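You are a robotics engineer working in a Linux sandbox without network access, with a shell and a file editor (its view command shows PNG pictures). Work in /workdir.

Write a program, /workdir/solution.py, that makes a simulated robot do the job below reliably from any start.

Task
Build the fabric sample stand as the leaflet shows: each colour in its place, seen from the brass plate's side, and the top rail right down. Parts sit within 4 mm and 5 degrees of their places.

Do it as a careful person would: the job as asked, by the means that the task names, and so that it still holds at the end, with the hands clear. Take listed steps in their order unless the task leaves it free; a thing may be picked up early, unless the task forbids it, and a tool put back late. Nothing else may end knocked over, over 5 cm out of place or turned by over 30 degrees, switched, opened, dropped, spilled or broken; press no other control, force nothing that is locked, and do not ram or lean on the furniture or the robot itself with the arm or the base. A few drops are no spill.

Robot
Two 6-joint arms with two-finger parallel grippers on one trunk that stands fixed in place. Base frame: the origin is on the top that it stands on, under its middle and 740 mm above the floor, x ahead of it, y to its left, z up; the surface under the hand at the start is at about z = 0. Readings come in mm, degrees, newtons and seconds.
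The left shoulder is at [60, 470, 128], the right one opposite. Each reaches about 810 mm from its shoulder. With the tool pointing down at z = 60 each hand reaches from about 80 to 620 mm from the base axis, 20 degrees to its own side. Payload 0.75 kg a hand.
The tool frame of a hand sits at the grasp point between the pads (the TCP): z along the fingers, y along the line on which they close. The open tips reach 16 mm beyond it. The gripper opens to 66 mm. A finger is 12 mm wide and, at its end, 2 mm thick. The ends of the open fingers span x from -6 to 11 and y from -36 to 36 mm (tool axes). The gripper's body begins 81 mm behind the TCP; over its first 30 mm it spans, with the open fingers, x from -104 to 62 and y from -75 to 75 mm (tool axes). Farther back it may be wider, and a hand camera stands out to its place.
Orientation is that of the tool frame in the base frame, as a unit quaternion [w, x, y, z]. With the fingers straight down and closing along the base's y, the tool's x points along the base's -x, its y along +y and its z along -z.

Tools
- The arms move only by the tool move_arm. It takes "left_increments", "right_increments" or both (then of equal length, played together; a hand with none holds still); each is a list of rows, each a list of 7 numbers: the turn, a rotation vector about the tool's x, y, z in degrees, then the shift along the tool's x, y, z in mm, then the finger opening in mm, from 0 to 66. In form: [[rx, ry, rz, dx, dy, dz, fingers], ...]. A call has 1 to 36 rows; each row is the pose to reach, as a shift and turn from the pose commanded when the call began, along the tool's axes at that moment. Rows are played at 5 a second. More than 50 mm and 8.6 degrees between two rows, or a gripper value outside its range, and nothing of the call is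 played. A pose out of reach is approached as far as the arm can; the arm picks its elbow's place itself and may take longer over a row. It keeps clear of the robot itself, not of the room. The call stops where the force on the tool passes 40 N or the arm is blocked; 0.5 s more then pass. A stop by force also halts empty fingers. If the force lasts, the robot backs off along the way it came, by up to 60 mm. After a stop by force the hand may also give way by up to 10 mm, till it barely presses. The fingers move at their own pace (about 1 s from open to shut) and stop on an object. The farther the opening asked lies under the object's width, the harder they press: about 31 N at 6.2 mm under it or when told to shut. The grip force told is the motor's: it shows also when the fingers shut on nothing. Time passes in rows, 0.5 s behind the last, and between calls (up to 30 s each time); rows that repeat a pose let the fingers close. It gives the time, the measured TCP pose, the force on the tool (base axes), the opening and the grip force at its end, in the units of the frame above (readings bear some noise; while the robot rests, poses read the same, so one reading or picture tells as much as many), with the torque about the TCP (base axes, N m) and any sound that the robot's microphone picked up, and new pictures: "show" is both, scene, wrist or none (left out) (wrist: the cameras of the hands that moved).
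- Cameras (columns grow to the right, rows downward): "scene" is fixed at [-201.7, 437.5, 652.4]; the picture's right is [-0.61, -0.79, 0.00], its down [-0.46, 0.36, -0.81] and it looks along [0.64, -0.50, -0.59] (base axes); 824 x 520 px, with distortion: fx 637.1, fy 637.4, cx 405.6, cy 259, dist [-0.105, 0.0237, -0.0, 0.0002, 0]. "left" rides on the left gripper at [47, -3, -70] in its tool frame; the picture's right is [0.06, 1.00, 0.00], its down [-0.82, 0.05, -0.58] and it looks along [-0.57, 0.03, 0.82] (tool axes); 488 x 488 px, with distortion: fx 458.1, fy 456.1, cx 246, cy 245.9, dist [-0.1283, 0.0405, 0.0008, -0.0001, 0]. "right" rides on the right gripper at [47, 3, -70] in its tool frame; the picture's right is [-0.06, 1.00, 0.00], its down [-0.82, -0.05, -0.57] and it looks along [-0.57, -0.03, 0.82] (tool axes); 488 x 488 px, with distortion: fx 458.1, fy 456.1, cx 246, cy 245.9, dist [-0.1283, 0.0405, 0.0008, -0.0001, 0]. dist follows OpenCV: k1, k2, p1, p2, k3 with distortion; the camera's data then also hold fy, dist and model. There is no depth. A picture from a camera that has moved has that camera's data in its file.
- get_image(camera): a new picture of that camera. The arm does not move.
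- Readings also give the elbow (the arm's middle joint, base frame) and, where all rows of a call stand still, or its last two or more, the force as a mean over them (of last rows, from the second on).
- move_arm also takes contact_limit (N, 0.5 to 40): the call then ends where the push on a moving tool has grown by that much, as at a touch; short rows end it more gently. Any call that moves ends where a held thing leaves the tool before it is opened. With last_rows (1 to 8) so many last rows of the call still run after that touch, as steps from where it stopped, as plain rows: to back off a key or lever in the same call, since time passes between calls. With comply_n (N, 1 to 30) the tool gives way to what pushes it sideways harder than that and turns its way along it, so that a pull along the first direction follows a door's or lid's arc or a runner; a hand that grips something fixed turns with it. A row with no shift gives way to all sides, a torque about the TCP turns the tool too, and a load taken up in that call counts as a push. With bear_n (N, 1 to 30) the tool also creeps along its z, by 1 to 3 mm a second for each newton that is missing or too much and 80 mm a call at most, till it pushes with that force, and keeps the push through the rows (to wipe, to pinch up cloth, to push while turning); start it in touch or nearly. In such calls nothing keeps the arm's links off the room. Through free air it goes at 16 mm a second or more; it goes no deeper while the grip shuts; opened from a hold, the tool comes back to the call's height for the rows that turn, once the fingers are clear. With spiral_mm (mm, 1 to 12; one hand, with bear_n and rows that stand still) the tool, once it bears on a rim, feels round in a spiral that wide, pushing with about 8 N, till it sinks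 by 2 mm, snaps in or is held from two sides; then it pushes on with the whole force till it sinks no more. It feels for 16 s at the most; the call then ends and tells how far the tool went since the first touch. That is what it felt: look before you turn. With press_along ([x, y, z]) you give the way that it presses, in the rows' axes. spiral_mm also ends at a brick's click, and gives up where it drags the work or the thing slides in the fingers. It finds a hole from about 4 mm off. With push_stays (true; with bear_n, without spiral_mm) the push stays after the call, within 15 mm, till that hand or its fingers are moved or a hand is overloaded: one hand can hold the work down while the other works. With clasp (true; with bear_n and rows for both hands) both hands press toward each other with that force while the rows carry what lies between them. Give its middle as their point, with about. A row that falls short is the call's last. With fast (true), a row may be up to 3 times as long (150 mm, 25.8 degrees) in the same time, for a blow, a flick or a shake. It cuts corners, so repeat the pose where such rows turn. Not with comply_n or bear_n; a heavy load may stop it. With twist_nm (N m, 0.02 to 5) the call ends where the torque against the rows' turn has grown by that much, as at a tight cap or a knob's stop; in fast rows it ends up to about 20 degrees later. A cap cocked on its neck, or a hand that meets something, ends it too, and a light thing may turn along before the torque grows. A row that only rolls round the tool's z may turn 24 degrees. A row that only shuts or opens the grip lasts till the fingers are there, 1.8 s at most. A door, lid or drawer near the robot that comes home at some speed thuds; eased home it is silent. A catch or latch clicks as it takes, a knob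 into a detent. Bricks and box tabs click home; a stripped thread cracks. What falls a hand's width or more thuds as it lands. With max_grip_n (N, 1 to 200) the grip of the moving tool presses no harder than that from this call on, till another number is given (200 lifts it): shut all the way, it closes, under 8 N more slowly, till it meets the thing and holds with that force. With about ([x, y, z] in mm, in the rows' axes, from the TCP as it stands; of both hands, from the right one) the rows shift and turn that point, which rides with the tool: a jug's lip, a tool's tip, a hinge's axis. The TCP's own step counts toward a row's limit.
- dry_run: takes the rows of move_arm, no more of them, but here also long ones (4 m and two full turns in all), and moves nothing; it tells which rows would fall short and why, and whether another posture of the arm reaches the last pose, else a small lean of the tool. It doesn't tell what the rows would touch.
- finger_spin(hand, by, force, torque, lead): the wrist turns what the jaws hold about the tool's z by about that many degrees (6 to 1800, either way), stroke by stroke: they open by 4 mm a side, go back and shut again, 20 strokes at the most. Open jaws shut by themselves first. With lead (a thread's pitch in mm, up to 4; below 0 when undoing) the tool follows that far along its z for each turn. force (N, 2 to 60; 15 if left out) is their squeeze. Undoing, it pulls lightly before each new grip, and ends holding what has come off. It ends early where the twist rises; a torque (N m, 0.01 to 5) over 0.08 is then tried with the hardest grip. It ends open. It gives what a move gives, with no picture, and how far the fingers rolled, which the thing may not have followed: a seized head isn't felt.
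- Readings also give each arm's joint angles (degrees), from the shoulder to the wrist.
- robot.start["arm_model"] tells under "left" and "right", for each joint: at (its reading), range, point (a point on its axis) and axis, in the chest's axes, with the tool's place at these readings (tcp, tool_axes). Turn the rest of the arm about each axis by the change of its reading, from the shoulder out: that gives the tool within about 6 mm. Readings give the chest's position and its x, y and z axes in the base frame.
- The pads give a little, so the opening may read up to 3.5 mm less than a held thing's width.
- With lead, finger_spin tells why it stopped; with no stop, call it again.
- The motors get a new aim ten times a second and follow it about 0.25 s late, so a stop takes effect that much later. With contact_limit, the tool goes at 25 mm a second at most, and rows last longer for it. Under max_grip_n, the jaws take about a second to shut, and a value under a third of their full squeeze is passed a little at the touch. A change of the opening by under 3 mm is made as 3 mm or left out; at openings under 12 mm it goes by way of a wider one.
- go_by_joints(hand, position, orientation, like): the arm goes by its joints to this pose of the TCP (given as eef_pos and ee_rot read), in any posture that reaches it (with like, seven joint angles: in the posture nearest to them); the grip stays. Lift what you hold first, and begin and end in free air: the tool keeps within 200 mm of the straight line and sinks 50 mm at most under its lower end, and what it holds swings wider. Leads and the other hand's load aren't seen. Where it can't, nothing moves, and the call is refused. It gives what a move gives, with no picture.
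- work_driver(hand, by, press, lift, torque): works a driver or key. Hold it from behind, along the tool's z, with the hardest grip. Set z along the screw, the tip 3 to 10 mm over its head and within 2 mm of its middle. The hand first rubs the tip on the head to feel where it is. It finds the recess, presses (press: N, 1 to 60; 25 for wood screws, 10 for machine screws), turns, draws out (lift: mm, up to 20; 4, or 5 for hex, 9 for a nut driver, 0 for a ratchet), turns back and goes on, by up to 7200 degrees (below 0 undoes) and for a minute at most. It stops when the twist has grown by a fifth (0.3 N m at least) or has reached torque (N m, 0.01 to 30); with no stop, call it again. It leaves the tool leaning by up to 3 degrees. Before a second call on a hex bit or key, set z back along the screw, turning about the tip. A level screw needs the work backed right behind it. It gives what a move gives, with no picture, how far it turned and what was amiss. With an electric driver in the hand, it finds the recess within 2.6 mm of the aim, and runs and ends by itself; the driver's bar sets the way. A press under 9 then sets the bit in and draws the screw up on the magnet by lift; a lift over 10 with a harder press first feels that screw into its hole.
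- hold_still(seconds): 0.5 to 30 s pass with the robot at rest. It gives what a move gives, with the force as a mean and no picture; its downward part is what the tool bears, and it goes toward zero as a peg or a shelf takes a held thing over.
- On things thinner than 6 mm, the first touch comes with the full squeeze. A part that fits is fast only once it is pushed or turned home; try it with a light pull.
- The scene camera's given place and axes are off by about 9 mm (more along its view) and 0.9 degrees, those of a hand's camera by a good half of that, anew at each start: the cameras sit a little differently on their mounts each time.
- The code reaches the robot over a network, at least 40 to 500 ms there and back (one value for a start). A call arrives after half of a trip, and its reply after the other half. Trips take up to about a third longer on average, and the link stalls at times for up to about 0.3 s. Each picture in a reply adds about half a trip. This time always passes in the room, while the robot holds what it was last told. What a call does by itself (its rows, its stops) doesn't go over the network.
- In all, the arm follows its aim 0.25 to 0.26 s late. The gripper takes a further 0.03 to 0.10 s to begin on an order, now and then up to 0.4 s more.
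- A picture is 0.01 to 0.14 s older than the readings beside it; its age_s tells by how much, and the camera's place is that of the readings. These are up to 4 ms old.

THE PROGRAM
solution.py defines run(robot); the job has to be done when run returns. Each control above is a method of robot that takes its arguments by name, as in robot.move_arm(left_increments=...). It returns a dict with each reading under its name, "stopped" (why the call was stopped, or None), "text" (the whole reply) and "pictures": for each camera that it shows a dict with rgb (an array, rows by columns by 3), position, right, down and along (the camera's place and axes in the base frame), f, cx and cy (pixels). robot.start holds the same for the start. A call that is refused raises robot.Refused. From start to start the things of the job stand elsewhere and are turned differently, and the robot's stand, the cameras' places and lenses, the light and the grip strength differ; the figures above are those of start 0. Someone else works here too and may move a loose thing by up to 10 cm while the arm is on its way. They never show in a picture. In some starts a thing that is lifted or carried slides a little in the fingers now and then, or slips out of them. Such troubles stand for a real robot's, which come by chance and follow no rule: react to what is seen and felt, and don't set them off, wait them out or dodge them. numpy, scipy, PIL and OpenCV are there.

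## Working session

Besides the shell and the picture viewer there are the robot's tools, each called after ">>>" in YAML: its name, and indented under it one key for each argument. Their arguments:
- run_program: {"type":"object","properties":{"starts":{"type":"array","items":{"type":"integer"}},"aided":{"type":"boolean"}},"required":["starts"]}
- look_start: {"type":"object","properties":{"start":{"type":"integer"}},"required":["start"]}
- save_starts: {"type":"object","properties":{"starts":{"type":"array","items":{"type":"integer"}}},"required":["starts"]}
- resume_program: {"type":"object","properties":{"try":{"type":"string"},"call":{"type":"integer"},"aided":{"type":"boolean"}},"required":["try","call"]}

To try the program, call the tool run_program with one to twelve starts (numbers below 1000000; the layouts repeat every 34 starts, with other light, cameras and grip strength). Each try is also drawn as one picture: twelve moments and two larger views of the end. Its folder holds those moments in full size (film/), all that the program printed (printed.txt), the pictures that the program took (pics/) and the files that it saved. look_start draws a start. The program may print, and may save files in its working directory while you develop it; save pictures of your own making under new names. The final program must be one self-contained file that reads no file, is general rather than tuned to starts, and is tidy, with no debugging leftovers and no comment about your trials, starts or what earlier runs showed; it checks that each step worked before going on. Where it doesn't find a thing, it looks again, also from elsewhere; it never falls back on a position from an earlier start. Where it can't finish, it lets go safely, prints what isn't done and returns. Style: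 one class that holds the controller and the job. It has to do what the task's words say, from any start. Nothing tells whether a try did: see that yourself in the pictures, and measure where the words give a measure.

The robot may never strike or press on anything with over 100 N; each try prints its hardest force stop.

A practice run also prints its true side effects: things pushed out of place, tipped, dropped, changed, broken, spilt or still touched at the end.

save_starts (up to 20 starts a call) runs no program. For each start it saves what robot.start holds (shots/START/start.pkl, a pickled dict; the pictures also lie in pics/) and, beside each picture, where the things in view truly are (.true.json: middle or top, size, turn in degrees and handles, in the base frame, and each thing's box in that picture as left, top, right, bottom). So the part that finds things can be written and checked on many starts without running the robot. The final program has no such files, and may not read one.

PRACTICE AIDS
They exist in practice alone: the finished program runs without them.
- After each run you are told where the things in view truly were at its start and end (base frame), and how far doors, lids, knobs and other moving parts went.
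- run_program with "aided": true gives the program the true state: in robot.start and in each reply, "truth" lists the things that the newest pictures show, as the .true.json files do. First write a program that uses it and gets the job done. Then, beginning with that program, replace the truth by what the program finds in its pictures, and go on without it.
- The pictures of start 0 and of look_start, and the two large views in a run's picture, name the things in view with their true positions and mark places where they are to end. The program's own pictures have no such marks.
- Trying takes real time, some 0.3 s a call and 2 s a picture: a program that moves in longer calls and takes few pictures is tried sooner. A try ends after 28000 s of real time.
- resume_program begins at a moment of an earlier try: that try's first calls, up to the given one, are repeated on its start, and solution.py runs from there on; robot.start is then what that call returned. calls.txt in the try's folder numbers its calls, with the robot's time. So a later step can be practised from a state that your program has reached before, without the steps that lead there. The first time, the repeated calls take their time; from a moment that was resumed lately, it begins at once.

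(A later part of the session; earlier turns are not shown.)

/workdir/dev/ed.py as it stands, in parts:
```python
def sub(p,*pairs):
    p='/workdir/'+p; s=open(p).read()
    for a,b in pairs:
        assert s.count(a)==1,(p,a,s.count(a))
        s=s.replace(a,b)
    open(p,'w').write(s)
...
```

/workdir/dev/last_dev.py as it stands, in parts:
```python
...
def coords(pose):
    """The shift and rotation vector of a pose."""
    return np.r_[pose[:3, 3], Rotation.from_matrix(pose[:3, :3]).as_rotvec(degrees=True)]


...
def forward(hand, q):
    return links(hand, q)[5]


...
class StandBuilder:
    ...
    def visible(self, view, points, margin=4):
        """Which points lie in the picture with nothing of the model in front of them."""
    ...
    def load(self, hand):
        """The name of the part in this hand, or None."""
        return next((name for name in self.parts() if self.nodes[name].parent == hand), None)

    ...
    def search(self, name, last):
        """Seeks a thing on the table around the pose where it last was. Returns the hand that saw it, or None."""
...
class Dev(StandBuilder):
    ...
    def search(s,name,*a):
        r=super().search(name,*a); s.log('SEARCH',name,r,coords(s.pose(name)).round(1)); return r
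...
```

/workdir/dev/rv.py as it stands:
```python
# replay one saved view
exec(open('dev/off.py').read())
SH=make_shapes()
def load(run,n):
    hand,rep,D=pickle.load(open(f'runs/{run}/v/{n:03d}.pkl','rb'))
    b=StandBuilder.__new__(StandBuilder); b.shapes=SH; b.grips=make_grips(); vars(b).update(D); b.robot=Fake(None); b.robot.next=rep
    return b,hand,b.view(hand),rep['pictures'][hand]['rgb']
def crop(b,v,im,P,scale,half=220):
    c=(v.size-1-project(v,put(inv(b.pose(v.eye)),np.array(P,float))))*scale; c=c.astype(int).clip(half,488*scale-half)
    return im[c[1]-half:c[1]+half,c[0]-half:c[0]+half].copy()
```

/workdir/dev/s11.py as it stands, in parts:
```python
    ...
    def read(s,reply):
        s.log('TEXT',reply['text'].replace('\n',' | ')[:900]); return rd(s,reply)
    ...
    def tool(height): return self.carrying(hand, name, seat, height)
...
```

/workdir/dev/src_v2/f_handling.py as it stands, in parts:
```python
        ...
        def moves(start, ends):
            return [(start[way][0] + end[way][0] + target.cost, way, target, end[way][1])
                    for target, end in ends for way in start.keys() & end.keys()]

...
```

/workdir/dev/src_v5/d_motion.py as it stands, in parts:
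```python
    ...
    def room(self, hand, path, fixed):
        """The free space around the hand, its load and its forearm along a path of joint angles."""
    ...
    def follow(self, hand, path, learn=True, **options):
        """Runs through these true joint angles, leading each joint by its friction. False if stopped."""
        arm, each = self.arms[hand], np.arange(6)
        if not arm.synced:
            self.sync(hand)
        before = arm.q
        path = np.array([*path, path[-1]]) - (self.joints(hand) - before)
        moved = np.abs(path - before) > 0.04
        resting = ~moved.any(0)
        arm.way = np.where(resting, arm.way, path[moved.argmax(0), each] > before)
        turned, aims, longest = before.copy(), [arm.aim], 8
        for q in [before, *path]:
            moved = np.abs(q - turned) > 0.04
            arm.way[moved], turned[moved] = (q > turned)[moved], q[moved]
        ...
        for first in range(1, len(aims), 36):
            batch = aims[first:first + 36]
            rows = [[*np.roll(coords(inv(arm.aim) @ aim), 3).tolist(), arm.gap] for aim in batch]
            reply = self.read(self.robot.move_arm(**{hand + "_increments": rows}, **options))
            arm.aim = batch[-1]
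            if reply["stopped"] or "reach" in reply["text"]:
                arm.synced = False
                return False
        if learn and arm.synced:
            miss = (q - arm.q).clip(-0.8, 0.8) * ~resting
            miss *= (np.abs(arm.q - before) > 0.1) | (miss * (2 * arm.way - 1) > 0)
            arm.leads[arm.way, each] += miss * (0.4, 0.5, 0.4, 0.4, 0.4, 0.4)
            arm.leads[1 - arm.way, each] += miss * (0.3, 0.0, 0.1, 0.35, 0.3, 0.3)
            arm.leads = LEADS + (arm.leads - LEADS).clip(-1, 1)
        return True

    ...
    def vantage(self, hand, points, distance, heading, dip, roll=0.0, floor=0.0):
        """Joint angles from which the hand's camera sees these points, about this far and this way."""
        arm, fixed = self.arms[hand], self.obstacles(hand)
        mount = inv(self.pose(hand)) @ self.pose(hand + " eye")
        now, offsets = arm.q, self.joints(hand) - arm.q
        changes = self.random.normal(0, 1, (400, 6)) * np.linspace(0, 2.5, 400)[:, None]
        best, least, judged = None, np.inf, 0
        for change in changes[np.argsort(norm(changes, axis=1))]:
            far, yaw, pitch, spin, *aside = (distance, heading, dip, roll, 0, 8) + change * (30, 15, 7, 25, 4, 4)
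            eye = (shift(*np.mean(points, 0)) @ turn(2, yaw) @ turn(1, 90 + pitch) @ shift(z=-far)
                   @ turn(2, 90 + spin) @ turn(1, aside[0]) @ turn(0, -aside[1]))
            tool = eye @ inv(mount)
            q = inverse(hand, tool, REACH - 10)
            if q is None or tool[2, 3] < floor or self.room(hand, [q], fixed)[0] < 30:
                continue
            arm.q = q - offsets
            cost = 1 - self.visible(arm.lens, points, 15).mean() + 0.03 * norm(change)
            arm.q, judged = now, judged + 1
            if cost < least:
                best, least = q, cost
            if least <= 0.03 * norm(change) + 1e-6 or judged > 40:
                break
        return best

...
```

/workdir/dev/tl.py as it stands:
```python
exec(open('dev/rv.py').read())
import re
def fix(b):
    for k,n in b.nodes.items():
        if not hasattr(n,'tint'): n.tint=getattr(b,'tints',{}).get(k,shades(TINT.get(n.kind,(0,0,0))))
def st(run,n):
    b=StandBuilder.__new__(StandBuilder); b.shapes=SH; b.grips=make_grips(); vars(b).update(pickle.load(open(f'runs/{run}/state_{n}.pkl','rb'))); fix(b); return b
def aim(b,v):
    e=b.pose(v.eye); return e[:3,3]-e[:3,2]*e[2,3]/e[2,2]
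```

>>> resume_program:
  try: "039_start209"
  call: 81
  aided: true

```text
start 209: the program ran to its end; ended at 271 s after 9 calls; force stops 0; side effects: none; picture: runs/041_start209/film.png
truly, at the start (base frame, mm): grooved post middle [475.0, 321.0, 81.0], turned -85.0 degrees; grooved post middle [479.0, 274.0, 81.0], turned -85.0 degrees; grooved post middle [483.0, 226.0, 81.0], turned -85.0 degrees; grooved post middle [487.0, 178.0, 81.0], turned -85.0 degrees; grooved post middle [491.0, 130.0, 81.0], turned -85.0 degrees; fabric tile middle [233.0, -319.0, 34.0], turned -114.0 degrees; fabric tile middle [255.0, 218.0, 34.0], turned -116.0 degrees; fabric tile middle [169.0, 260.0, 34.0], turned -116.0 degrees; fabric tile middle [320.0, -358.0, 34.0], turned -114.0 degrees; fabric tile middle [298.0, 197.0, 34.0], turned -116.0 degrees; fabric tile middle [277.0, -338.0, 34.0], turned -114.0 degrees; fabric tile middle [189.0, -299.0, 34.0], turned -114.0 degrees; fabric tile middle [212.0, 239.0, 34.0], turned -116.0 degrees; top rail middle [478.0, -161.0, 10.0], turned -90.0 degrees; model vase middle [313.0, 522.0, 19.0], turned -90.0 degrees; model drawer middle [390.0, 513.0, 10.0], turned -90.0 degrees
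truly, at the end (base frame, mm): grooved post middle [335.0, -186.0, 85.0], turned -91.0 degrees; grooved post middle [479.0, 274.0, 81.0], turned -85.0 degrees; grooved post middle [483.0, 226.0, 81.0], turned -85.0 degrees; grooved post middle [487.0, 178.0, 81.0], turned -85.0 degrees; grooved post middle [491.0, 130.0, 81.0], turned -85.0 degrees; fabric tile middle [233.0, -319.0, 34.0], turned -114.0 degrees; fabric tile middle [255.0, 218.0, 34.0], turned -116.0 degrees; fabric tile middle [169.0, 260.0, 34.0], turned -116.0 degrees; fabric tile middle [320.0, -358.0, 34.0], turned -114.0 degrees; fabric tile middle [298.0, 197.0, 34.0], turned -116.0 degrees; fabric tile middle [277.0, -338.0, 34.0], turned -114.0 degrees; fabric tile middle [189.0, -299.0, 34.0], turned -114.0 degrees; fabric tile middle [212.0, 239.0, 34.0], turned -116.0 degrees; top rail middle [478.0, -161.0, 10.0], turned -90.0 degrees; tile holder middle [255.0, -329.0, 10.0], turned -114.0 degrees; sample stand base middle [335.0, -50.0, 17.0], turned -90.0 degrees
```

```bash
cd /workdir && cat runs/041_start209/out.txt | cut -c1-700
```

```text
[81 t254 c0] STEPS [('the yellow tile', 'right tile 1'), ('the teal tile', 'left tile 2'), ('the red tile', 'left tile 0'), ('the black tile', 'right tile 3'), ('the blue tile', 'left tile 3'), ('the white tile', 'right tile 2'), ('the green tile', 'right tile 0'), ('the pink tile', 'left tile 1')]
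[81 t254 c0] fit 1 r {'base': 0.98} [ 0.1  0.1 -0.1 -0.  -0.   0. ]
[81 t254 c0] fit 1 r {'post 4': 0.99} [-0.1 -0.6  0.  -0.1 -0.1 -0.1]
[81 t254 c0]   watch True hd 58 rel [ 0.6  1.5 25.6 -1.1 -0.4 -0.2] slip [ -1.1 -14.7 -16.8  -8.6   0.1   0.7] est [ 337.6 -180.6  110.5] [-1.  -0.2 -0.1] true ([336.0, -183.0, 109.0], -91.0, 1)
[82 t256 c0] TEXT t: 255.8 | left_eef_pos: [338.3, -185.2, 197.1] | left_ee_rot: [0.317, 0.636, 0.621, -0.332] | left_ft_force: [-0.1, 1.6, 1.9] | left_ft_torque: [0.27, 0.25, -0.21] | left_opening: 20.8 | left_grip_force: 22.1 | left_joint angles: [60.0, 51.5, 0.0, 30.0, 32.5, 53.3, -40.2] | left_elbow: [195.9, 235.0, 268.1] | right_eef_pos: [245.0, -310.9, 150.6] | right_ee_rot: [0.301, -0.463, 0.816, 0.169] | right_ft_force: [5.1, 0.6, -0.4] | right_ft_torque: [0.0, 0.11, 0.12] | right_opening: 66.0 | right_grip_force: 0.1 | right_joint angles: [22.3, -42.7, 0.0, 149.4, 33.6, 44.2, -55.3] | right_elbow: [-88.1, -530.0, 388.8] | left joints allow a turn about the tool's z of: [130.0, -210.
[83 t258 c0] TEXT t: 257.5 | left_eef_pos: [338.4, -186.7, 178.6] | left_ee_rot: [0.308, 0.637, 0.626, -0.328] | left_ft_force: [-10.2, 17.3, -1.3] | left_ft_torque: [-0.09, 0.06, 0.02] | left_opening: 20.8 | left_grip_force: 22.1 | left_joint angles: [60.2, 52.5, 0.0, 30.9, 32.4, 52.6, -40.4] | left_elbow: [195.9, 232.0, 262.8] | right_eef_pos: [245.0, -310.9, 150.6] | right_ee_rot: [0.301, -0.463, 0.816, 0.169] | right_ft_force: [4.5, 0.2, -1.2] | right_ft_torque: [-0.03, 0.11, 0.05] | right_opening: 66.0 | right_grip_force: 0.0 | right_joint angles: [22.3, -42.7, 0.0, 149.4, 33.6, 44.2, -55.3] | right_elbow: [-87.9, -531.0, 389.2] | left joints allow a turn about the tool's z of: [130.0, 
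[84 t260 c0] TEXT t: 259.7 | left_eef_pos: [340.0, -185.9, 189.4] | left_ee_rot: [0.313, 0.637, 0.622, -0.33] | left_ft_force: [-3.5, 3.0, -8.1] | left_ft_torque: [-0.29, -0.04, 0.13] | left_opening: 20.8 | left_grip_force: 22.2 | left_joint angles: [59.9, 52.4, 0.0, 29.4, 32.6, 53.6, -40.3] | left_elbow: [197.2, 233.1, 263.9] | right_eef_pos: [244.9, -310.9, 150.7] | right_ee_rot: [0.301, -0.463, 0.816, 0.169] | right_ft_force: [5.2, 0.4, -0.9] | right_ft_torque: [-0.04, 0.06, 0.09] | right_opening: 66.0 | right_grip_force: 0.1 | right_joint angles: [22.3, -42.7, 0.0, 149.4, 33.6, 44.2, -55.3] | right_elbow: [-87.9, -531.0, 389.2] | left joints allow a turn about the tool's z of: [130.0, -2
[85 t261 c0] TEXT t: 260.9 | left_eef_pos: [338.4, -186.4, 190.5] | left_ee_rot: [0.313, 0.638, 0.621, -0.33] | left_ft_force: [20.3, -31.3, 3.6] | left_ft_torque: [0.27, 0.2, -0.2] | left_opening: 20.8 | left_grip_force: 22.3 | left_joint angles: [60.1, 52.4, 0.0, 29.3, 32.3, 53.6, -40.1] | left_elbow: [197.2, 233.1, 263.9] | right_eef_pos: [244.9, -310.9, 150.7] | right_ee_rot: [0.301, -0.463, 0.816, 0.169] | right_ft_force: [3.6, 1.0, -0.1] | right_ft_torque: [-0.01, 0.08, 0.05] | right_opening: 66.0 | right_grip_force: 0.0 | right_joint angles: [22.3, -42.7, 0.0, 149.4, 33.6, 44.2, -55.3] | right_elbow: [-87.9, -531.0, 389.2] | left joints allow a turn about the tool's z of: [130.0, -210
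[85 t261 c0]   trim 4 [ 0.1 -0.9  5.3  0.2 -0.9  5. ] [-1.1 -0.6 -0.2]
[86 t264 c0] TEXT t: 264.0 | left_eef_pos: [338.5, -187.8, 173.4] | left_ee_rot: [0.304, 0.641, 0.624, -0.328] | left_ft_force: [4.5, -6.9, 5.7] | left_ft_torque: [0.36, 0.04, -0.16] | left_opening: 20.8 | left_grip_force: 22.2 | left_joint angles: [60.1, 53.7, 0.0, 29.4, 32.6, 53.5, -40.6] | left_elbow: [197.9, 229.8, 257.0] | right_eef_pos: [244.9, -310.9, 150.8] | right_ee_rot: [0.302, -0.463, 0.816, 0.169] | right_ft_force: [3.8, 0.8, 0.4] | right_ft_torque: [-0.01, 0.08, 0.04] | right_opening: 66.0 | right_grip_force: 0.0 | right_joint angles: [22.3, -42.8, 0.0, 149.4, 33.6, 44.2, -55.3] | right_elbow: [-87.9, -531.0, 389.2] | left joints allow a turn about the tool's z of: [130.0, -210
[86 t264 c0]   slid [-1.2  0.5  9.1 -0.  -0.1 -0.5] dip 11.3 [ 0.01  1.35  0.13  0.27 -0.11 -0.51] [4.5, -6.9, 5.7]
[87 t265 c0] TEXT t: 265.2 | left_eef_pos: [338.9, -188.2, 165.4] | left_ee_rot: [0.3, 0.642, 0.625, -0.327] | left_ft_force: [-13.4, 23.0, -3.3] | left_ft_torque: [-0.23, -0.08, 0.21] | left_opening: 20.8 | left_grip_force: 21.9 | left_joint angles: [60.1, 54.1, 0.0, 30.0, 32.8, 53.1, -41.1] | left_elbow: [199.2, 229.0, 255.8] | right_eef_pos: [244.9, -310.9, 150.8] | right_ee_rot: [0.302, -0.463, 0.816, 0.169] | right_ft_force: [4.0, 0.1, -0.5] | right_ft_torque: [-0.01, 0.07, 0.04] | right_opening: 66.0 | right_grip_force: 0.0 | right_joint angles: [22.3, -42.8, 0.0, 149.4, 33.6, 44.2, -55.3] | right_elbow: [-87.9, -531.0, 389.2] | left joints allow a turn about the tool's z of: [130.0, -
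[87 t265 c0]   slid [-1.3  1.3  1.1  0.4  0.  -0.6] dip 1.1 [-0.02  0.39  0.58  0.23 -0.4  -0.48] [-13.4, 23.0, -3.3]
[88 t267 c0] TEXT t: 267.2 | left_eef_pos: [339.8, -189.7, 165.3] | left_ee_rot: [0.308, 0.636, 0.627, -0.328] | left_ft_force: [18.5, -30.9, 2.5] | left_ft_torque: [0.38, 0.18, -0.2] | left_opening: 20.8 | left_grip_force: 21.9 | left_joint angles: [60.2, 53.5, 0.0, 31.7, 33.3, 51.1, -41.5] | left_elbow: [197.1, 229.9, 259.0] | right_eef_pos: [244.9, -310.9, 150.8] | right_ee_rot: [0.302, -0.463, 0.816, 0.169] | right_ft_force: [2.9, 1.1, 0.2] | right_ft_torque: [-0.02, 0.07, 0.05] | right_opening: 66.0 | right_grip_force: 0.1 | right_joint angles: [22.3, -42.8, 0.0, 149.4, 33.6, 44.2, -55.3] | right_elbow: [-87.9, -531.0, 389.2] | left joints allow a turn about the tool's z of: [130.0, -21
[88 t267 c0]   slid [-0.2 -2.5  1.  -0.5 -0.1 -0. ] [18.5, -30.9, 2.5] 20.8
[89 t268 c0] TEXT t: 268.5 | left_eef_pos: [339.9, -189.6, 165.7] | left_ee_rot: [0.308, 0.637, 0.625, -0.329] | left_ft_force: [15.2, -26.5, 1.6] | left_mean force: [16.43, -28.0, 1.88] | left_ft_torque: [0.15, -0.01, -0.05] | left_opening: 33.9 | left_grip_force: 0.1 | left_joint angles: [60.1, 53.4, 0.0, 31.7, 33.5, 51.1, -41.7] | left_elbow: [198.1, 229.9, 258.8] | right_eef_pos: [244.9, -310.9, 150.9] | right_ee_rot: [0.302, -0.463, 0.816, 0.169] | right_ft_force: [4.2, 0.8, -0.6] | right_mean force: [3.28, 0.79, -0.54] | right_ft_torque: [-0.03, 0.02, 0.05] | right_opening: 66.0 | right_grip_force: 0.1 | right_joint angles: [22.3, -42.8, 0.0, 149.4, 33.6, 44.2, -55.3] | right_elbow: [-
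[90 t271 c0] TEXT t: 270.9 | left_eef_pos: [340.9, -154.5, 208.7] | left_ee_rot: [0.312, 0.637, 0.624, -0.329] | left_ft_force: [16.7, -28.6, 3.4] | left_ft_torque: [-0.12, -0.15, 0.2] | left_opening: 33.9 | left_grip_force: 0.0 | left_joint angles: [58.2, 42.1, 0.0, 44.8, 35.8, 50.4, -45.3] | left_elbow: [189.0, 260.8, 310.0] | right_eef_pos: [244.9, -310.9, 150.9] | right_ee_rot: [0.302, -0.463, 0.816, 0.169] | right_ft_force: [2.6, 0.2, -1.1] | right_ft_torque: [-0.07, 0.0, 0.06] | right_opening: 66.0 | right_grip_force: 0.0 | right_joint angles: [22.3, -42.8, 0.0, 149.4, 33.6, 44.2, -55.3] | right_elbow: [-87.9, -531.0, 389.2] | left joints allow a turn about the tool's z of: [130.0, -22
[90 t271 c0] ('left', array([ 60.92,  53.81,  31.45,  30.17,  51.22, -39.68]), array([ 59.07,  42.4 ,  44.66,  32.34,  50.63, -42.92]), array([ 59.02,  42.5 ,  44.56,  32.47,  50.49, -43.28]), array([[-0.14, -0.76, -0.7 , -0.11, -0.42, -0.09],
       [ 0.12,  0.53, -0.17,  0.23, -0.02,  0.04]]), array([0, 0, 1, 1, 1, 0]), 7)
```

```bash
cd /workdir && cat > dev/t61.py <<'E'
exec(open('dev/tl.py').read())
import glob
A=[]
for f in sorted(glob.glob('runs/03[3-9]_*/moves.pkl')):
    if '209' in f: continue
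    M=pickle.load(open(f,'rb'))
    for i,(h,q0,qg,q1,l,w,n) in enumerate(M):
        dip=np.abs(np.delete(qg-q0,1)).max()<1e-6
        if dip: continue
        e=coords(inv(forward(h,qg))@forward(h,q1))
        A.append((np.abs(q1-qg).max(),norm(e[:3]),norm(e[3:]),f[5:17],i,h,n,forward(h,qg)[:3,3].round(),(q1-qg).round(1)))
print(len(A))
X=np.array([a[:3] for a in A]); print(np.percentile(X,[50,90,99,99.9,100],axis=0))
for k in (0,1,2):
    print('by',k)
    for a in sorted(A,key=lambda a:-a[k])[:16]: print(np.round(a[:3],1),*a[3:])
E
python3 dev/t61.py
```

```text
12038
[[ 0.32  1.3   0.29]
 [ 0.58  2.97  0.52]
 [ 0.96  4.91  0.77]
 [ 1.66  7.53  1.03]
 [20.88 36.58  3.39]]
by 0
[20.9 35.4  0.9] 035_start63/ 173 left 5 [291. 380.  18.] [ -2.4 -11.4  -0.6 -20.9   9.8  20.7]
[20.  36.6  0.9] 035_start63/ 118 left 5 [291. 380.  19.] [ -2.5 -11.6  -0.7 -20.   10.9  18.7]
[2.6 8.5 0.3] 035_start63/ 168 left 3 [278. 390.  48.] [-0.8 -2.5 -0.3 -2.3  2.6  2.4]
[2.6 7.4 0.3] 035_start63/ 111 left 3 [278. 390.  48.] [-0.3 -2.  -0.6 -2.4  2.6  2.5]
[2.5 1.1 0.5] 039_start206 230 left 17 [225. -27. 253.] [-0.   0.2 -0.3  2.2  0.1 -2.5]
[2.2 2.7 0.6] 037_start103 159 right 32 [232. -91. 139.] [ 0.2  0.1  0.1 -2.2 -0.4  2.2]
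[1.9 0.8 0.5] 038_start162 198 left 33 [184.  44. 168.] [ 0.2 -0.   0.  -1.9  0.2  1.9]
[ 1.9 23.6  3.4] 037_start103 187 right 4 [276. 126.  81.] [ 0.  -1.9 -0.2  0.1 -0.5 -1.7]
[1.8 1.9 0.4] 037_start152 103 right 48 [182. -96. 144.] [-0.1 -0.3  0.  -1.8 -0.3  1.6]
[1.7 0.5 0.4] 039_start206 186 left 5 [217. 208.  56.] [-0.2 -0.1  0.   1.4  0.1 -1.7]
[ 1.7 22.9  3.3] 037_start103 210 right 3 [276. 120.  81.] [ 0.  -1.7 -0.5 -0.1 -0.2 -1.7]
[1.7 1.5 0.7] 039_start160 131 right 1 [ 242. -294.   55.] [-0.2 -0.  -0.   1.1 -0.1 -1.7]
[1.7 1.8 0.4] 039_start201 286 right 26 [ 112. -430.  298.] [-1.7  0.2 -0.4  0.3  0.2 -1.2]
[1.6 1.3 0.2] 035_start63/ 170 left 1 [278. 391.  52.] [ 0.6 -0.2 -0.  -0.9 -0.1  1.6]
[1.5 1.2 0.5] 039_start157 77 right 20 [ 241. -119.  158.] [-0.4  0.2 -0.2  1.1  0.3 -1.5]
[1.5 0.9 0.4] 039_start160 187 left 5 [185. 229.  55.] [ 0.4 -0.2 -0.1 -0.9 -0.2  1.5]
by 1
[20.  36.6  0.9] 035_start63/ 118 left 5 [291. 380.  19.] [ -2.5 -11.6  -0.7 -20.   10.9  18.7]
[20.9 35.4  0.9] 035_start63/ 173 left 5 [291. 380.  18.] [ -2.4 -11.4  -0.6 -20.9   9.8  20.7]
[ 1.9 23.6  3.4] 037_start103 187 right 4 [276. 126.  81.] [ 0.  -1.9 -0.2  0.1 -0.5 -1.7]
[ 1.7 22.9  3.3] 037_start103 210 right 3 [276. 120.  81.] [ 0.  -1.7 -0.5 -0.1 -0.2 -1.7]
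[ 0.8 10.7  1. ] 038_start171 267 left 15 [336.   5. 149.] [-0.1 -0.6 -0.8  0.2  0.4  0.2]
[0.6 9.  1.3] 038_start164 251 right 1 [332. -13. 214.] [-0.   0.6  0.5  0.1  0.2 -0.4]
[2.6 8.5 0.3] 035_start63/ 168 left 3 [278. 390.  48.] [-0.8 -2.5 -0.3 -2.3  2.6  2.4]
[0.4 8.1 1.1] 038_start161 289 right 1 [199. 224.  56.] [-0.   0.3  0.4  0.1  0.3 -0.2]
[0.8 8.  0.7] 038_start168 297 left 1 [283. -99. 211.] [ 0.2  0.3  0.8 -0.2 -0.4  0.1]
[0.5 7.9 0.9] 037_start150 30 left 45 [ 338. -186.  185.] [0.1 0.3 0.5 0.1 0.1 0.1]
[0.9 7.9 1. ] 038_start163 78 left 31 [336. -52. 187.] [ 0.   0.1  0.9  0.3  0.  -0.2]
[0.6 7.7 0.8] 039_start201 30 left 49 [ 342. -185.  186.] [-0.1  0.2  0.6  0.1  0.2 -0.5]
[1.3 7.5 0.9] 037_start147 37 left 1 [ 340. -191.  162.] [ 0.   0.3 -1.3 -0.   0.1  0.3]
[0.7 7.4 0.7] 037_start144 179 left 1 [332. -89. 212.] [-0.2  0.3  0.7  0.1 -0.2 -0.2]
[2.6 7.4 0.3] 035_start63/ 111 left 3 [278. 390.  48.] [-0.3 -2.  -0.6 -2.4  2.6  2.5]
[0.8 7.4 0.6] 038_start155 49 left 5 [ 340. -189.  143.] [ 0.  -0.7  0.  -0.3 -0.1  0.8]
by 2
[ 1.9 23.6  3.4] 037_start103 187 right 4 [276. 126.  81.] [ 0.  -1.9 -0.2  0.1 -0.5 -1.7]
[ 1.7 22.9  3.3] 037_start103 210 right 3 [276. 120.  81.] [ 0.  -1.7 -0.5 -0.1 -0.2 -1.7]
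[0.6 9.  1.3] 038_start164 251 right 1 [332. -13. 214.] [-0.   0.6  0.5  0.1  0.2 -0.4]
[0.8 7.  1.2] 039_start208 17 left 15 [337.  47. 210.] [ 0.1  0.8 -0.  -0.4  0.4  0.2]
[1.  7.2 1.2] 038_start161 31 left 54 [ 342. -187.  186.] [-0.2 -0.1  1.   0.5  0.4 -0.1]
[1.1 3.2 1.2] 038_start164 177 left 37 [182. 287. 105.] [-0.4 -1.1  0.1 -0.4 -0.2  0.2]
[1.3 5.7 1.1] 037_start152 239 left 20 [163.  65. 209.] [ 0.2  0.   0.4  1.2  0.6 -1.3]
[0.4 8.1 1.1] 038_start161 289 right 1 [199. 224.  56.] [-0.   0.3  0.4  0.1  0.3 -0.2]
[0.5 6.5 1.1] 037_start152 149 right 1 [291. 107. 212.] [-0.   0.2  0.5 -0.2  0.5 -0.2]
[0.4 6.5 1.1] 038_start159 134 right 1 [332.  55. 212.] [-0.1  0.4  0.2 -0.3  0.4  0.2]
[ 0.8 10.7  1. ] 038_start171 267 left 15 [336.   5. 149.] [-0.1 -0.6 -0.8  0.2  0.4  0.2]
[0.6 6.6 1. ] 037_start144 137 right 1 [335.  47. 214.] [-0.   0.6 -0.1 -0.3  0.5  0.2]
[0.9 7.9 1. ] 038_start163 78 left 31 [336. -52. 187.] [ 0.   0.1  0.9  0.3  0.  -0.2]
[0.8 5.4 1. ] 038_start161 290 right 1 [199. 224.  55.] [-0.  -0.3  0.1  0.4 -0.8 -0.2]
[0.7 5.  1. ] 038_start162 127 right 1 [286. 105. 212.] [-0.   0.3 -0.1 -0.1  0.7  0.1]
[0.4 6.1 1. ] 035_start37/ 29 left 42 [ 289. -138.  185.] [ 0.1  0.2  0.4 -0.2  0.4  0.2]
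```

```bash
cd /workdir && cat dev/ed.py && cp -r src dev/src_v6 && python3 - <<'E'
exec(open('dev/ed.py').read())
sub('src/d_motion.py',('''        """Runs through these true joint angles, leading each joint by its friction. False if stopped."""
''','''        """Runs through these true joint angles, leading each joint by its friction.

        False if the arm was stopped, or if a move through free air, from which the leads are learnt, went astray.
        """
'''),('''        if learn and arm.synced:
''','''        astray = coords(inv(forward(hand, q)) @ forward(hand, arm.q))
        if learn and (norm(astray[:3]) > 15 or norm(astray[3:]) > 2):
            arm.synced = False
            return False
        if learn and arm.synced:
'''))
E
grep -n "PLAN\|TAKE\|ROUTE\|RECOV\|SEARCH\|LIFTED\|STOP\|HEARD\|VANT" runs/039_start201/out.txt | cut -c1-230 | sed -n 25,100p
```

```text
def sub(p,*pairs):
    p='/workdir/'+p; s=open(p).read()
    for a,b in pairs:
        assert s.count(a)==1,(p,a,s.count(a))
        s=s.replace(a,b)
    open(p,'w').write(s)
def func(p,name,new):
    import re
    p='/workdir/'+p; s=open(p).read()
    m=re.search(r'^( *)def '+name+r'\(',s,re.M); ind=m[1]
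    e=re.compile(r'\n\n+(?= {0,%d}\S)'%len(ind)).search(s,m.end())
    end=e.start()+1 if e else len(s)
    open(p,'w').write(s[:m.start()]+new.strip('\n')+'\n'+s[end:])
301:[379 t972 c119] PLAN right tile 3 right lean 0 [-0. -1.] to [ 341. -151.   34.   -0.    0.    0.] fall 44.0
305:[386 t995 c120] TAKE right tile 3 True 10.9 [-0.   0.2  0.2  0.1 -0.   0. ]
306:[387 t996 c120] LIFTED right tile 3 42 est [ 308.5 -345.2   76.7] [-0.1 -0.6  5. ] true ([303.0, -344.0, 77.0], -85.0, 0)
330:[407 t1054 c125] PLAN left tile 3 left lean 10 [0. 1.] to [340.  53.  91.  -0.   0.   0.] fall 3.0
334:[415 t1079 c126] TAKE left tile 3 True 11.1 [ 0.   0.4  0.7 -0.1 -0.  -0. ]
335:[416 t1080 c126] LIFTED left tile 3 43 est [347.1 221.9  77.3] [ -0.1  -0.3 -13.8] true ([344.0, 221.0, 77.0], -104.0, 1)
363:[445 t1153 c134] PLAN right tile 2 right lean 20 [-0.  -0.9] to [341. -15.  91.  -0.   0.   0.] fall 11.0
367:[453 t1178 c135] TAKE right tile 2 True 10.9 [ 0.  -0.6  0.5 -0.2  0.  -0. ]
368:[454 t1179 c135] LIFTED right tile 2 43 est [ 260.  -349.2   77.1] [ 0.1 -0.4  4.8] true ([255.0, -348.0, 77.0], -86.0, 1)
396:[494 t0 c146] PLAN right tile 0 right lean 0 [-0. -1.] to [341. -83.  91.  -0.   0.   0.] fall 0.0
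398:[496 t1284 c147] TAKE right tile 0 False 66.0 [ -2.3  -0.3 -62.4  -0.2   0.5   0.4]
399:[496 t1284 c147] RECOVER right tile 0
403:[504 t1318 c164] SEARCH base right [340.8 -49.7   0.    0.    0.1   0.2]
405:[507 t1334 c172] SEARCH right rack right [ 237.  -349.5   -0.    -0.     0.     4.7]
407:[510 t1350 c174] SEARCH rail right [ 469.8 -137.9   -0.1   -0.    -0.     7.4]
409:[513 t1361 c181] SEARCH left rack left [278.6 238.3  -0.    0.    0.  -13.6]
411:[516 t1375 c187] SEARCH post rack left [519.2 249.3  -0.1  -0.    0.   19.1]
419:[526 t1431 c189] RECOVERED right tile 0 True
420:[539 t0 c192] PLAN right tile 0 right lean 10 [0. 1.] to [ 341.  -84.   91.   -0.    0. -180.] fall 11.0
424:[547 t1458 c192] TAKE right tile 0 True 10.9 [-0.   0.9 -0.1 -0.   0.   0. ]
425:[548 t1459 c192] LIFTED right tile 0 42 est [ 164.7 -353.9   76.7] [0.3 0.1 4.7] true ([159.0, -353.0, 77.0], -85.0, 0)
453:[573 t1524 c202] PLAN left tile 1 left lean 0 [0. 1.] to [190.  20.   0.   0.   0.   0.] fall 0.0
457:[580 t1546 c203] TAKE left tile 1 True 11.1 [ 0.   0.3  1.1  0.1 -0.  -0. ]
458:[581 t1546 c203] LIFTED left tile 1 43 est [256.6 243.7  77.9] [  0.1  -0.3 -13.3] true ([253.0, 244.0, 77.0], -104.0, 1)
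464:[589 t1578 c211] NO ROUTE right [  85.65  -14.74  148.93 -144.31   10.33 -148.79] [ 76.58 -20.47 127.04  -1.45  45.75  -0.73]
465:[589 t1578 c218] NO ROUTE right [  85.65  -14.74  148.93 -144.31   10.33 -148.79] [ 61.01  -9.32 109.8   11.96  63.77 -37.47]
470:[593 t1609 c222] PLAN left tile 1 right lean 0 [-0. -1.] to [ 341. -152.   91.   -0.    0.    0.] fall 3.0
474:[602 t1644 c223] TAKE left tile 1 True 10.9 [ 0.  -0.9  1.4 -0.  -0.  -0. ]
475:[603 t1645 c223] LIFTED left tile 1 43 est [189.   18.6  71.7] [ 0.1 -0.2 -0.1] true ([185.0, 19.0, 71.0], -90.0, 1)
503:[624 t1700 c229] PLAN rail right lean 10 [-0. -1.] to [341. -50. 149.  -0.   0.   0.] fall 0.0
505:[626 t1708 c230] TAKE rail False 65.5 [ -5.5   6.2 -60.2  -0.4  -0.    3.6]
506:[626 t1708 c230] RECOVER rail
510:[634 t1745 c246] SEARCH base right [341.4 -49.7  -0.   -0.    0.    0.2]
512:[637 t1761 c252] SEARCH right rack right [ 237.3 -349.6    0.     0.     0.     4.6]
514:[640 t1775 c257] SEARCH left rack left [278.7 238.3  -0.    0.    0.  -13.6]
516:[643 t1788 c263] SEARCH post rack left [519.7 249.4  -0.1  -0.    0.   19.1]
519:[648 t1810 c269] SEARCH rail right [ 442.6 -222.3   -0.1   -0.    -0.    11.2]
520:[648 t1810 c269] RECOVERED rail True
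521:[648 t1810 c271] PLAN rail right lean 20 [-0.  -0.9] to [341. -50. 148.  -0.   0.   0.] fall 0.0
525:[655 t1833 c272] TAKE rail True 33.7 [ 0.  -1.3  1.2 -0.1  0.  -0. ]
526:[656 t1834 c272] LIFTED rail 40 est [ 441.  -222.3   50.3] [-0.2 -0.1 11. ] true ([436.0, -221.0, 50.0], -79.0, 0)
```

```bash
cd /workdir && cat > dev/t62.py <<'E'
import re,glob,numpy as np
np.set_printoptions(suppress=True,precision=1)
for f in sorted(glob.glob('runs/039_*/out.txt')):
    L=open(f).read().split('\n')
    for i,l in enumerate(L):
        m=re.search(r'LIFTED (.*) (-?\d+) est \[(.*?)\] \[(.*?)\] true \(\[(.*?)\], (.*), (.*)\)',l)
        if m:
            e=np.array(m[3].split(),float); t=np.array(m[5].split(','),float); d=t-e
            w=next((x for x in L[i:] if 'watch True' in x),''); s=re.search(r'slip \[(.*?)\]',w); s=np.array(s[1].split(),float) if s else np.zeros(6)
            if abs(d[2])>4 or int(m[7])>3 or np.abs(s).max()>4: print(f[5:17],m[1],m[2],d,'tilt',m[7],'later slip',s)
E
python3 dev/t62.py
```

```text
039_start174 post 4 47 [-2.1  1.4 -0.7] tilt 0 later slip [ 1.4 -5.3 -2.4 -2.1 -0.6  0.8]
039_start201 post 4 43 [-1.5 -1.8  0. ] tilt 0 later slip [  0.2  -4.  -10.4  -2.2  -0.1   0.6]
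039_start201 post 1 42 [ -2.5  -2.  -11.4] tilt 0 later slip [ 1.  -1.2 -9.7 -0.4 -0.4  0.2]
039_start201 right tile 0 42 [-5.7  0.9  0.3] tilt 0 later slip [-0.1  3.6 -3.9  4.1  0.1 -0.1]
039_start203 post 4 42 [-1.4 -2.1 -0.1] tilt 0 later slip [ 1.  -2.9 -5.  -1.  -0.4  0.8]
039_start203 post 2 42 [-1.7 -2.7  0.3] tilt 0 later slip [ 1.2 -0.1 -6.7  0.2 -0.5  1.2]
039_start203 left tile 0 42 [-2.1 -0.5 -0.4] tilt 1 later slip [ 0.4 -3.7 -7.2 -4.2 -0.3 -0.2]
039_start203 right tile 2 42 [-2.2 -1.1 -0.4] tilt 1 later slip [ 0.2  0.1 -4.6  0.5 -0.2  0. ]
039_start209 post 4 42 [ -0.7  -6.4 -20.8] tilt 7 later slip [ -0.1 -10.7 -11.   -6.3   0.    0.8]
```

```bash
cd /workdir && sed -n 394,424p runs/039_start201/out.txt | cut -c1-230; sed -n 453,472p runs/039_start201/out.txt | cut -c1-230; sed -n 1,16p runs/039_start209/out.txt >/dev/null
```

```text
[481 t1270 c144] INSTALL right tile 2 True
[481 t1270 c144] MARK right tile 2
[494 t0 c146] PLAN right tile 0 right lean 0 [-0. -1.] to [341. -83.  91.  -0.   0.   0.] fall 0.0
[496 t1284 c147] fit 120 r {'right rack': 0.98, 'right tile 0': 0.54} [-0.   0.6 -0.2  0.  -0.   0.1]
[496 t1284 c147] TAKE right tile 0 False 66.0 [ -2.3  -0.3 -62.4  -0.2   0.5   0.4]
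[496 t1284 c147] RECOVER right tile 0
[496 t1284 c147] MARK mishap
[502 t1305 c157] spot 121 base 0.55 [340.9 -49.8   0.    0.    0.1   0.2]
[504 t1318 c164] spot 122 base 0.56 [340.8 -49.7   0.    0.    0.1   0.2]
[504 t1318 c164] SEARCH base right [340.8 -49.7   0.    0.    0.1   0.2]
[507 t1334 c172] spot 123 right rack 0.72 [ 237.  -349.5   -0.    -0.     0.     4.7]
[507 t1334 c172] SEARCH right rack right [ 237.  -349.5   -0.    -0.     0.     4.7]
[510 t1350 c174] spot 124 rail 0.63 [ 469.8 -137.9   -0.1   -0.    -0.     7.4]
[510 t1350 c174] SEARCH rail right [ 469.8 -137.9   -0.1   -0.    -0.     7.4]
[513 t1361 c181] spot 125 left rack 0.87 [278.6 238.3  -0.    0.    0.  -13.6]
[513 t1361 c181] SEARCH left rack left [278.6 238.3  -0.    0.    0.  -13.6]
[516 t1375 c187] spot 126 post rack 0.91 [519.2 249.3  -0.1  -0.    0.   19.1]
[516 t1375 c187] SEARCH post rack left [519.2 249.3  -0.1  -0.    0.   19.1]
[520 t1401 c188] fit 127 r {'right rack': 0.81, 'right tile 0': 0.73} [-0.7 -0.7  0.5  0.  -0.  -0. ]
[520 t1401 c188]   TINT 127 right tile 0 [-0.53 -0.31 -0.34] [-0.02  0.66 -0.88] 1.89
[522 t1409 c188] fit 128 r {'right rack': 1.0, 'right tile 0': 1.0} [-0.2  0.2 -0.6 -0.1  0.  -0. ]
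[522 t1409 c188]   TINT 128 right tile 0 [-0.32 -0.85  0.41] [ 0.19  0.12 -0.13] 0.32
[526 t1431 c189] fit 129 r {'right rack': 0.98, 'right tile 0': 0.92} [ 0.4  1.3 -0.5  0.   0.1 -0. ]
[526 t1431 c189]   TINT 129 right tile 0 [-0.11 -0.97  0.75] [ 0.41 -0.01  0.21] 0.41
[526 t1431 c189] CONFIRM right tile 0 True right rack est [ 165.2 -355.4   34.3] [0.  0.1 4.6] true ([159.0, -354.0, 34.0], -86.0, 0)
[526 t1431 c189] RECOVERED right tile 0 True
[539 t0 c192] PLAN right tile 0 right lean 10 [0. 1.] to [ 341.  -84.   91.   -0.    0. -180.] fall 11.0
[542 t1447 c192] fit 130 r {'right rack': 0.96, 'right tile 0': 0.92} [-0.1  1.8 -0.2  0.   0.   0.1]
[544 t1451 c192]   trim 0 [ 0.2 -0.7 -0.7] [-0.1  0.1 -0.2]
[545 t1453 c192]   trim 0 [-0.2 -0.6  0.5] [-0.   0.1  0. ]
[547 t1458 c192] TAKE right tile 0 True 10.9 [-0.   0.9 -0.1 -0.   0.   0. ]
[573 t1524 c202] PLAN left tile 1 left lean 0 [0. 1.] to [190.  20.   0.   0.   0.   0.] fall 0.0
[575 t1535 c203] fit 139 l {'left rack': 0.98, 'left tile 1': 1.0} [-0.1 -0.   0.  -0.  -0.  -0.1]
[577 t1538 c203]   trim 0 [ 1.3 -0.4  0.2] [-0.2 -0.1  0. ]
[578 t1541 c203]   trim 0 [ 0.7 -0.4 -0.8] [-0.1 -0.1  0.2]
[580 t1546 c203] TAKE left tile 1 True 11.1 [ 0.   0.3  1.1  0.1 -0.  -0. ]
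[581 t1546 c203] LIFTED left tile 1 43 est [256.6 243.7  77.9] [  0.1  -0.3 -13.3] true ([253.0, 244.0, 77.0], -104.0, 1)
[585 t1569 c206] fit 141 r {'base': 0.95, 'right tile 0': 1.0, 'right tile 1': 0.18, 'right tile 2': 1.0, 'right tile 3': 0.0, 'left tile 0': 0.0, 'left tile 2': 0.44, 'left tile 3': 1.0, 'post 0': 1.0, 'post 1': 0.98, 'post 2': 0
[585 t1569 c206] fit 141 r {'left tile 1': 0.97} [-0.3  1.  -0.2  0.2  0.1 -0.2]
[585 t1569 c206]   watch True hd 45 rel [-0.6 -0.5 24.5  0.1  0.3 -0.3] slip [-0.1  1.  -0.3  0.2  0.1 -0.2] est [189.5  19.5  53. ] [ 0.1  0.3 -0.3] true ([184.0, 19.0, 53.0], -91.0, 1)
[586 t1571 c206]   slid [0.1 0.7 5.9 0.1 0.  0.2] [1.3, -3.9, 5.8] 10.9
[587 t1573 c206]   slid [ 0.8 -0.7 -0.   0.1 -0.1  0.1] [1.2, -6.2, 13.6] 10.9
[589 t1578 c211] NO ROUTE right [  85.65  -14.74  148.93 -144.31   10.33 -148.79] [ 76.58 -20.47 127.04  -1.45  45.75  -0.73]
[589 t1578 c218] NO ROUTE right [  85.65  -14.74  148.93 -144.31   10.33 -148.79] [ 61.01  -9.32 109.8   11.96  63.77 -37.47]
[593 t1609 c219] fit 142 r {'left tile 1': 1.0} [ 0.5 -0.2  0.2  0.   0.   0. ]
[593 t1609 c219]   TINT 142 left tile 1 [ 0.04  0.37 -0.41] [ 0.19 -0.21  0.06] 0.48
[593 t1609 c219] CONFIRM left tile 1 True None est [190.4  19.8  28.5] [0. 0. 0.] true ([186.0, 18.0, 28.0], -90.0, 0)
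[593 t1609 c219] LEAVE left tile 1 True [ 0.4 -0.2  0.   0.   0.   0. ] est [190.4  19.8  28.5] [0. 0. 0.] true ([186.0, 18.0, 28.0], -90.0, 0)
[593 t1609 c222] PLAN left tile 1 right lean 0 [-0. -1.] to [ 341. -152.   91.   -0.    0.    0.] fall 3.0
[597 t1632 c223] fit 143 r {'left tile 1': 0.98} [-0.9 -1.5  0.3  0.  -0.2  0. ]
[599 t1636 c223]   trim 0 [0.6 0.4 0.5] [0.1 0.2 0.4]
```

```bash
cd /workdir && cat > dev/t63.py <<'E'
exec(open('dev/tl.py').read())
import glob
A=[]
for f in sorted(glob.glob('runs/03[7-9]_*/moves.pkl')):
    M=pickle.load(open(f,'rb'))
    for i,(h,q0,qg,q1,l,w,n) in enumerate(M):
        if n>8 and (abs(qg[3])>95 or abs(qg[3]+qg[5])>150): print(f[5:17],i,h,qg.round(),forward(h,qg)[:3,3].round(),n)
E
python3 dev/t63.py; grep -c "NO ROUTE" runs/03[7-9]_*/out.txt | grep -v ":0"; grep -h "NO ROUTE\|NO VANT" runs/03[7-9]_*/out.txt | cut -c1-200
```

```text
037_start103 55 left [  79.   26.  103. -136.   18. -164.] [ 218. -106.   97.] 39
037_start136 227 left [  84.  -15.  145. -140.   37. -127.] [178.  91. 207.] 35
037_start136 374 left [  78.   16.  106. -128.   12.  165.] [216. -84. 162.] 45
037_start138 264 left [  80.  -14.  144. -140.   35. -164.] [201.  91. 203.] 39
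037_start140 281 left [  77.    9.  111. -152.   16. -158.] [211. -66. 211.] 47
037_start150 192 right [ 100.  -14.  142. -109.   48. -123.] [140. -98. 205.] 32
037_start150 279 left [  86.   12.  140. -146.   80.  -75.] [204.  60. 193.] 32
037_start152 103 right [ 66. -13. 141. 111.  13. -63.] [182. -96. 144.] 48
037_start153 174 right [  98.  -12.  139. -108.   51. -141.] [158. -89. 214.] 34
038_start157 289 left [  92.    0.  139. -126.   63. -131.] [193.  71. 203.] 35
038_start160 292 left [ 140.   18.  117.  -72.   92. -153.] [-57. 122. 142.] 49
038_start162 196 left [  77.  -12.  136. -124.   18.  162.] [204.  73. 186.] 35
038_start162 232 left [ 124.   -3.  145.  -96.   82. -153.] [ 75. 142. 184.] 40
038_start164 267 left [  97.   -3.  146. -133.   61. -139.] [139.  79. 186.] 37
038_start174 160 left [ 86. -14. 134. -97.  31. 160.] [187.  77. 214.] 33
039_start155 219 right [  88.   12.  127. -134.   66. -116.] [207.  -9. 201.] 38
039_start157 289 left [  90.  -15.  151. -135.   47.  160.] [163. 111. 192.] 37
039_start201 275 left [  82.   -4.  141. -151.   35. -104.] [176.  54. 165.] 34
039_start201 294 right [-131.  -52.  136.   -7.  121. -157.] [  36. -468.  210.] 62
039_start201 322 right [  86.  -15.  149. -142.   10. -150.] [ 107. -114.  110.] 56
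039_start205 87 right [  82.  -15.  143. -106.   25.  163.] [ 192. -111.  156.] 62
039_start207 91 right [  82.   -3.  143. -159.   30. -113.] [150. -59. 130.] 48
runs/037_start103/out.txt:1
runs/038_start160/out.txt:1
runs/038_start162/out.txt:1
runs/038_start168/out.txt:2
runs/039_start160/out.txt:1
runs/039_start174/out.txt:1
runs/039_start201/out.txt:2
runs/039_start202/out.txt:1
[160 t307 c59] NO ROUTE left [ 26.45 -33.55 109.05  -1.28  94.29   6.41] [ 78.68  42.21  60.36 -29.33  30.86  70.01]
[85 t260 c44] NO ROUTE right [ 37.8  -46.94 150.06  27.69  46.41 -30.48] [114.89 -23.34 106.14 -27.97  98.09  87.6 ]
[74 t246 c54] NO ROUTE right [103.55  -7.28 120.99 -40.35  73.54 104.25] [ 31.24 -50.96 153.29  34.32  48.18 -46.51]
[211 t522 c88] NO VANTAGE right (array([[270.74, 124.74,  36.68],
[75 t253 c45] NO ROUTE right [ 37.75 -45.14 147.67  24.5   44.52 -53.55] [116.18 -20.86 102.   -28.38 100.16  87.82]
[211 t556 c85] NO ROUTE right [ 95.69 -30.2  117.91 -13.74  54.87  63.01] [ 75.73   4.43 122.99 152.87   9.32 -97.8 ]
[82 t254 c51] NO ROUTE right [ 39.42 -44.11 150.22  24.15  40.9  -44.03] [115.55 -23.02 105.91 -28.14  98.51  88.16]
[378 t906 c125] NO ROUTE right [ 84.81  -8.22 106.82 -25.84  69.17  72.13] [ 77.33  41.01  60.12 -11.66  40.05  17.11]
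[589 t1578 c211] NO ROUTE right [  85.65  -14.74  148.93 -144.31   10.33 -148.79] [ 76.58 -20.47 127.04  -1.45  45.75  -0.73]
[589 t1578 c218] NO ROUTE right [  85.65  -14.74  148.93 -144.31   10.33 -148.79] [ 61.01  -9.32 109.8   11.96  63.77 -37.47]
[84 t256 c46] NO ROUTE right [ 34.08 -48.32 150.1   27.93  46.72 -51.82] [115.59 -20.86 102.69 -28.32  99.88  87.62]
```

```bash
cd /workdir && python3 - <<'E'
exec(open('dev/ed.py').read())
sub('src/d_motion.py',('''            if q is None or tool[2, 3] < floor or self.room(hand, [q], fixed)[0] < 30:
''','''            if q is None or q[0] < -70 or tool[2, 3] < floor or self.room(hand, [q], fixed)[0] < 30:
'''),('''            cost = 1 - self.visible(arm.lens, points, 15).mean() + 0.03 * norm(change)
''','''            cost = 1 - self.visible(arm.lens, points, 15).mean() + 0.03 * norm(change) + 0.04 * (abs(q[3]) > 100)
'''))
E
cat dev/s5.py; dev/mk.sh dev/s5.py 039_start209 90; awk 'length>120' src/*.py
```

```text
def script(b): b.build()
```

>>> resume_program:
  try: "039_start209"
  call: 90
  aided: true

```text
start 209: the program ran to its end; ended at 1548 s after 514 calls; force stops 0; side effects: none; picture: runs/042_start209/film.png
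truly, at the start (base frame, mm): grooved post middle [475.0, 321.0, 81.0], turned -85.0 degrees; grooved post middle [479.0, 274.0, 81.0], turned -85.0 degrees; grooved post middle [483.0, 226.0, 81.0], turned -85.0 degrees; grooved post middle [487.0, 178.0, 81.0], turned -85.0 degrees; grooved post middle [491.0, 130.0, 81.0], turned -85.0 degrees; fabric tile middle [233.0, -319.0, 34.0], turned -114.0 degrees; fabric tile middle [255.0, 218.0, 34.0], turned -116.0 degrees; fabric tile middle [169.0, 260.0, 34.0], turned -116.0 degrees; fabric tile middle [320.0, -358.0, 34.0], turned -114.0 degrees; fabric tile middle [298.0, 197.0, 34.0], turned -116.0 degrees; fabric tile middle [277.0, -338.0, 34.0], turned -114.0 degrees; fabric tile middle [189.0, -299.0, 34.0], turned -114.0 degrees; fabric tile middle [212.0, 239.0, 34.0], turned -116.0 degrees; top rail middle [478.0, -161.0, 10.0], turned -90.0 degrees; model vase middle [313.0, 522.0, 19.0], turned -90.0 degrees; model drawer middle [390.0, 513.0, 10.0], turned -90.0 degrees
truly, at the end (base frame, mm): grooved post middle [335.0, -186.0, 85.0], turned -90.0 degrees; grooved post middle [335.0, -117.0, 85.0], turned -90.0 degrees; grooved post middle [335.0, -49.0, 85.0], turned -90.0 degrees; grooved post middle [335.0, 18.0, 85.0], turned -90.0 degrees; grooved post middle [335.0, 86.0, 85.0], turned -90.0 degrees; fabric tile middle [335.0, 52.0, 62.0], turned -90.0 degrees; fabric tile middle [336.0, -15.0, 62.0], turned -90.0 degrees; fabric tile middle [335.0, -83.0, 62.0], turned -90.0 degrees; fabric tile middle [335.0, -151.0, 62.0], turned -90.0 degrees; fabric tile middle [336.0, 53.0, 119.0], turned -90.0 degrees; fabric tile middle [335.0, -15.0, 119.0], turned -89.0 degrees; fabric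 tile middle [335.0, -83.0, 119.0], turned -90.0 degrees; fabric tile middle [335.0, -151.0, 119.0], turned -90.0 degrees; top rail middle [336.0, -50.0, 159.0], turned -90.0 degrees; tile holder middle [255.0, -329.0, 10.0], turned -114.0 degrees; model vase middle [313.0, 522.0, 19.0], turned -90.0 degrees
The stand is built.
```

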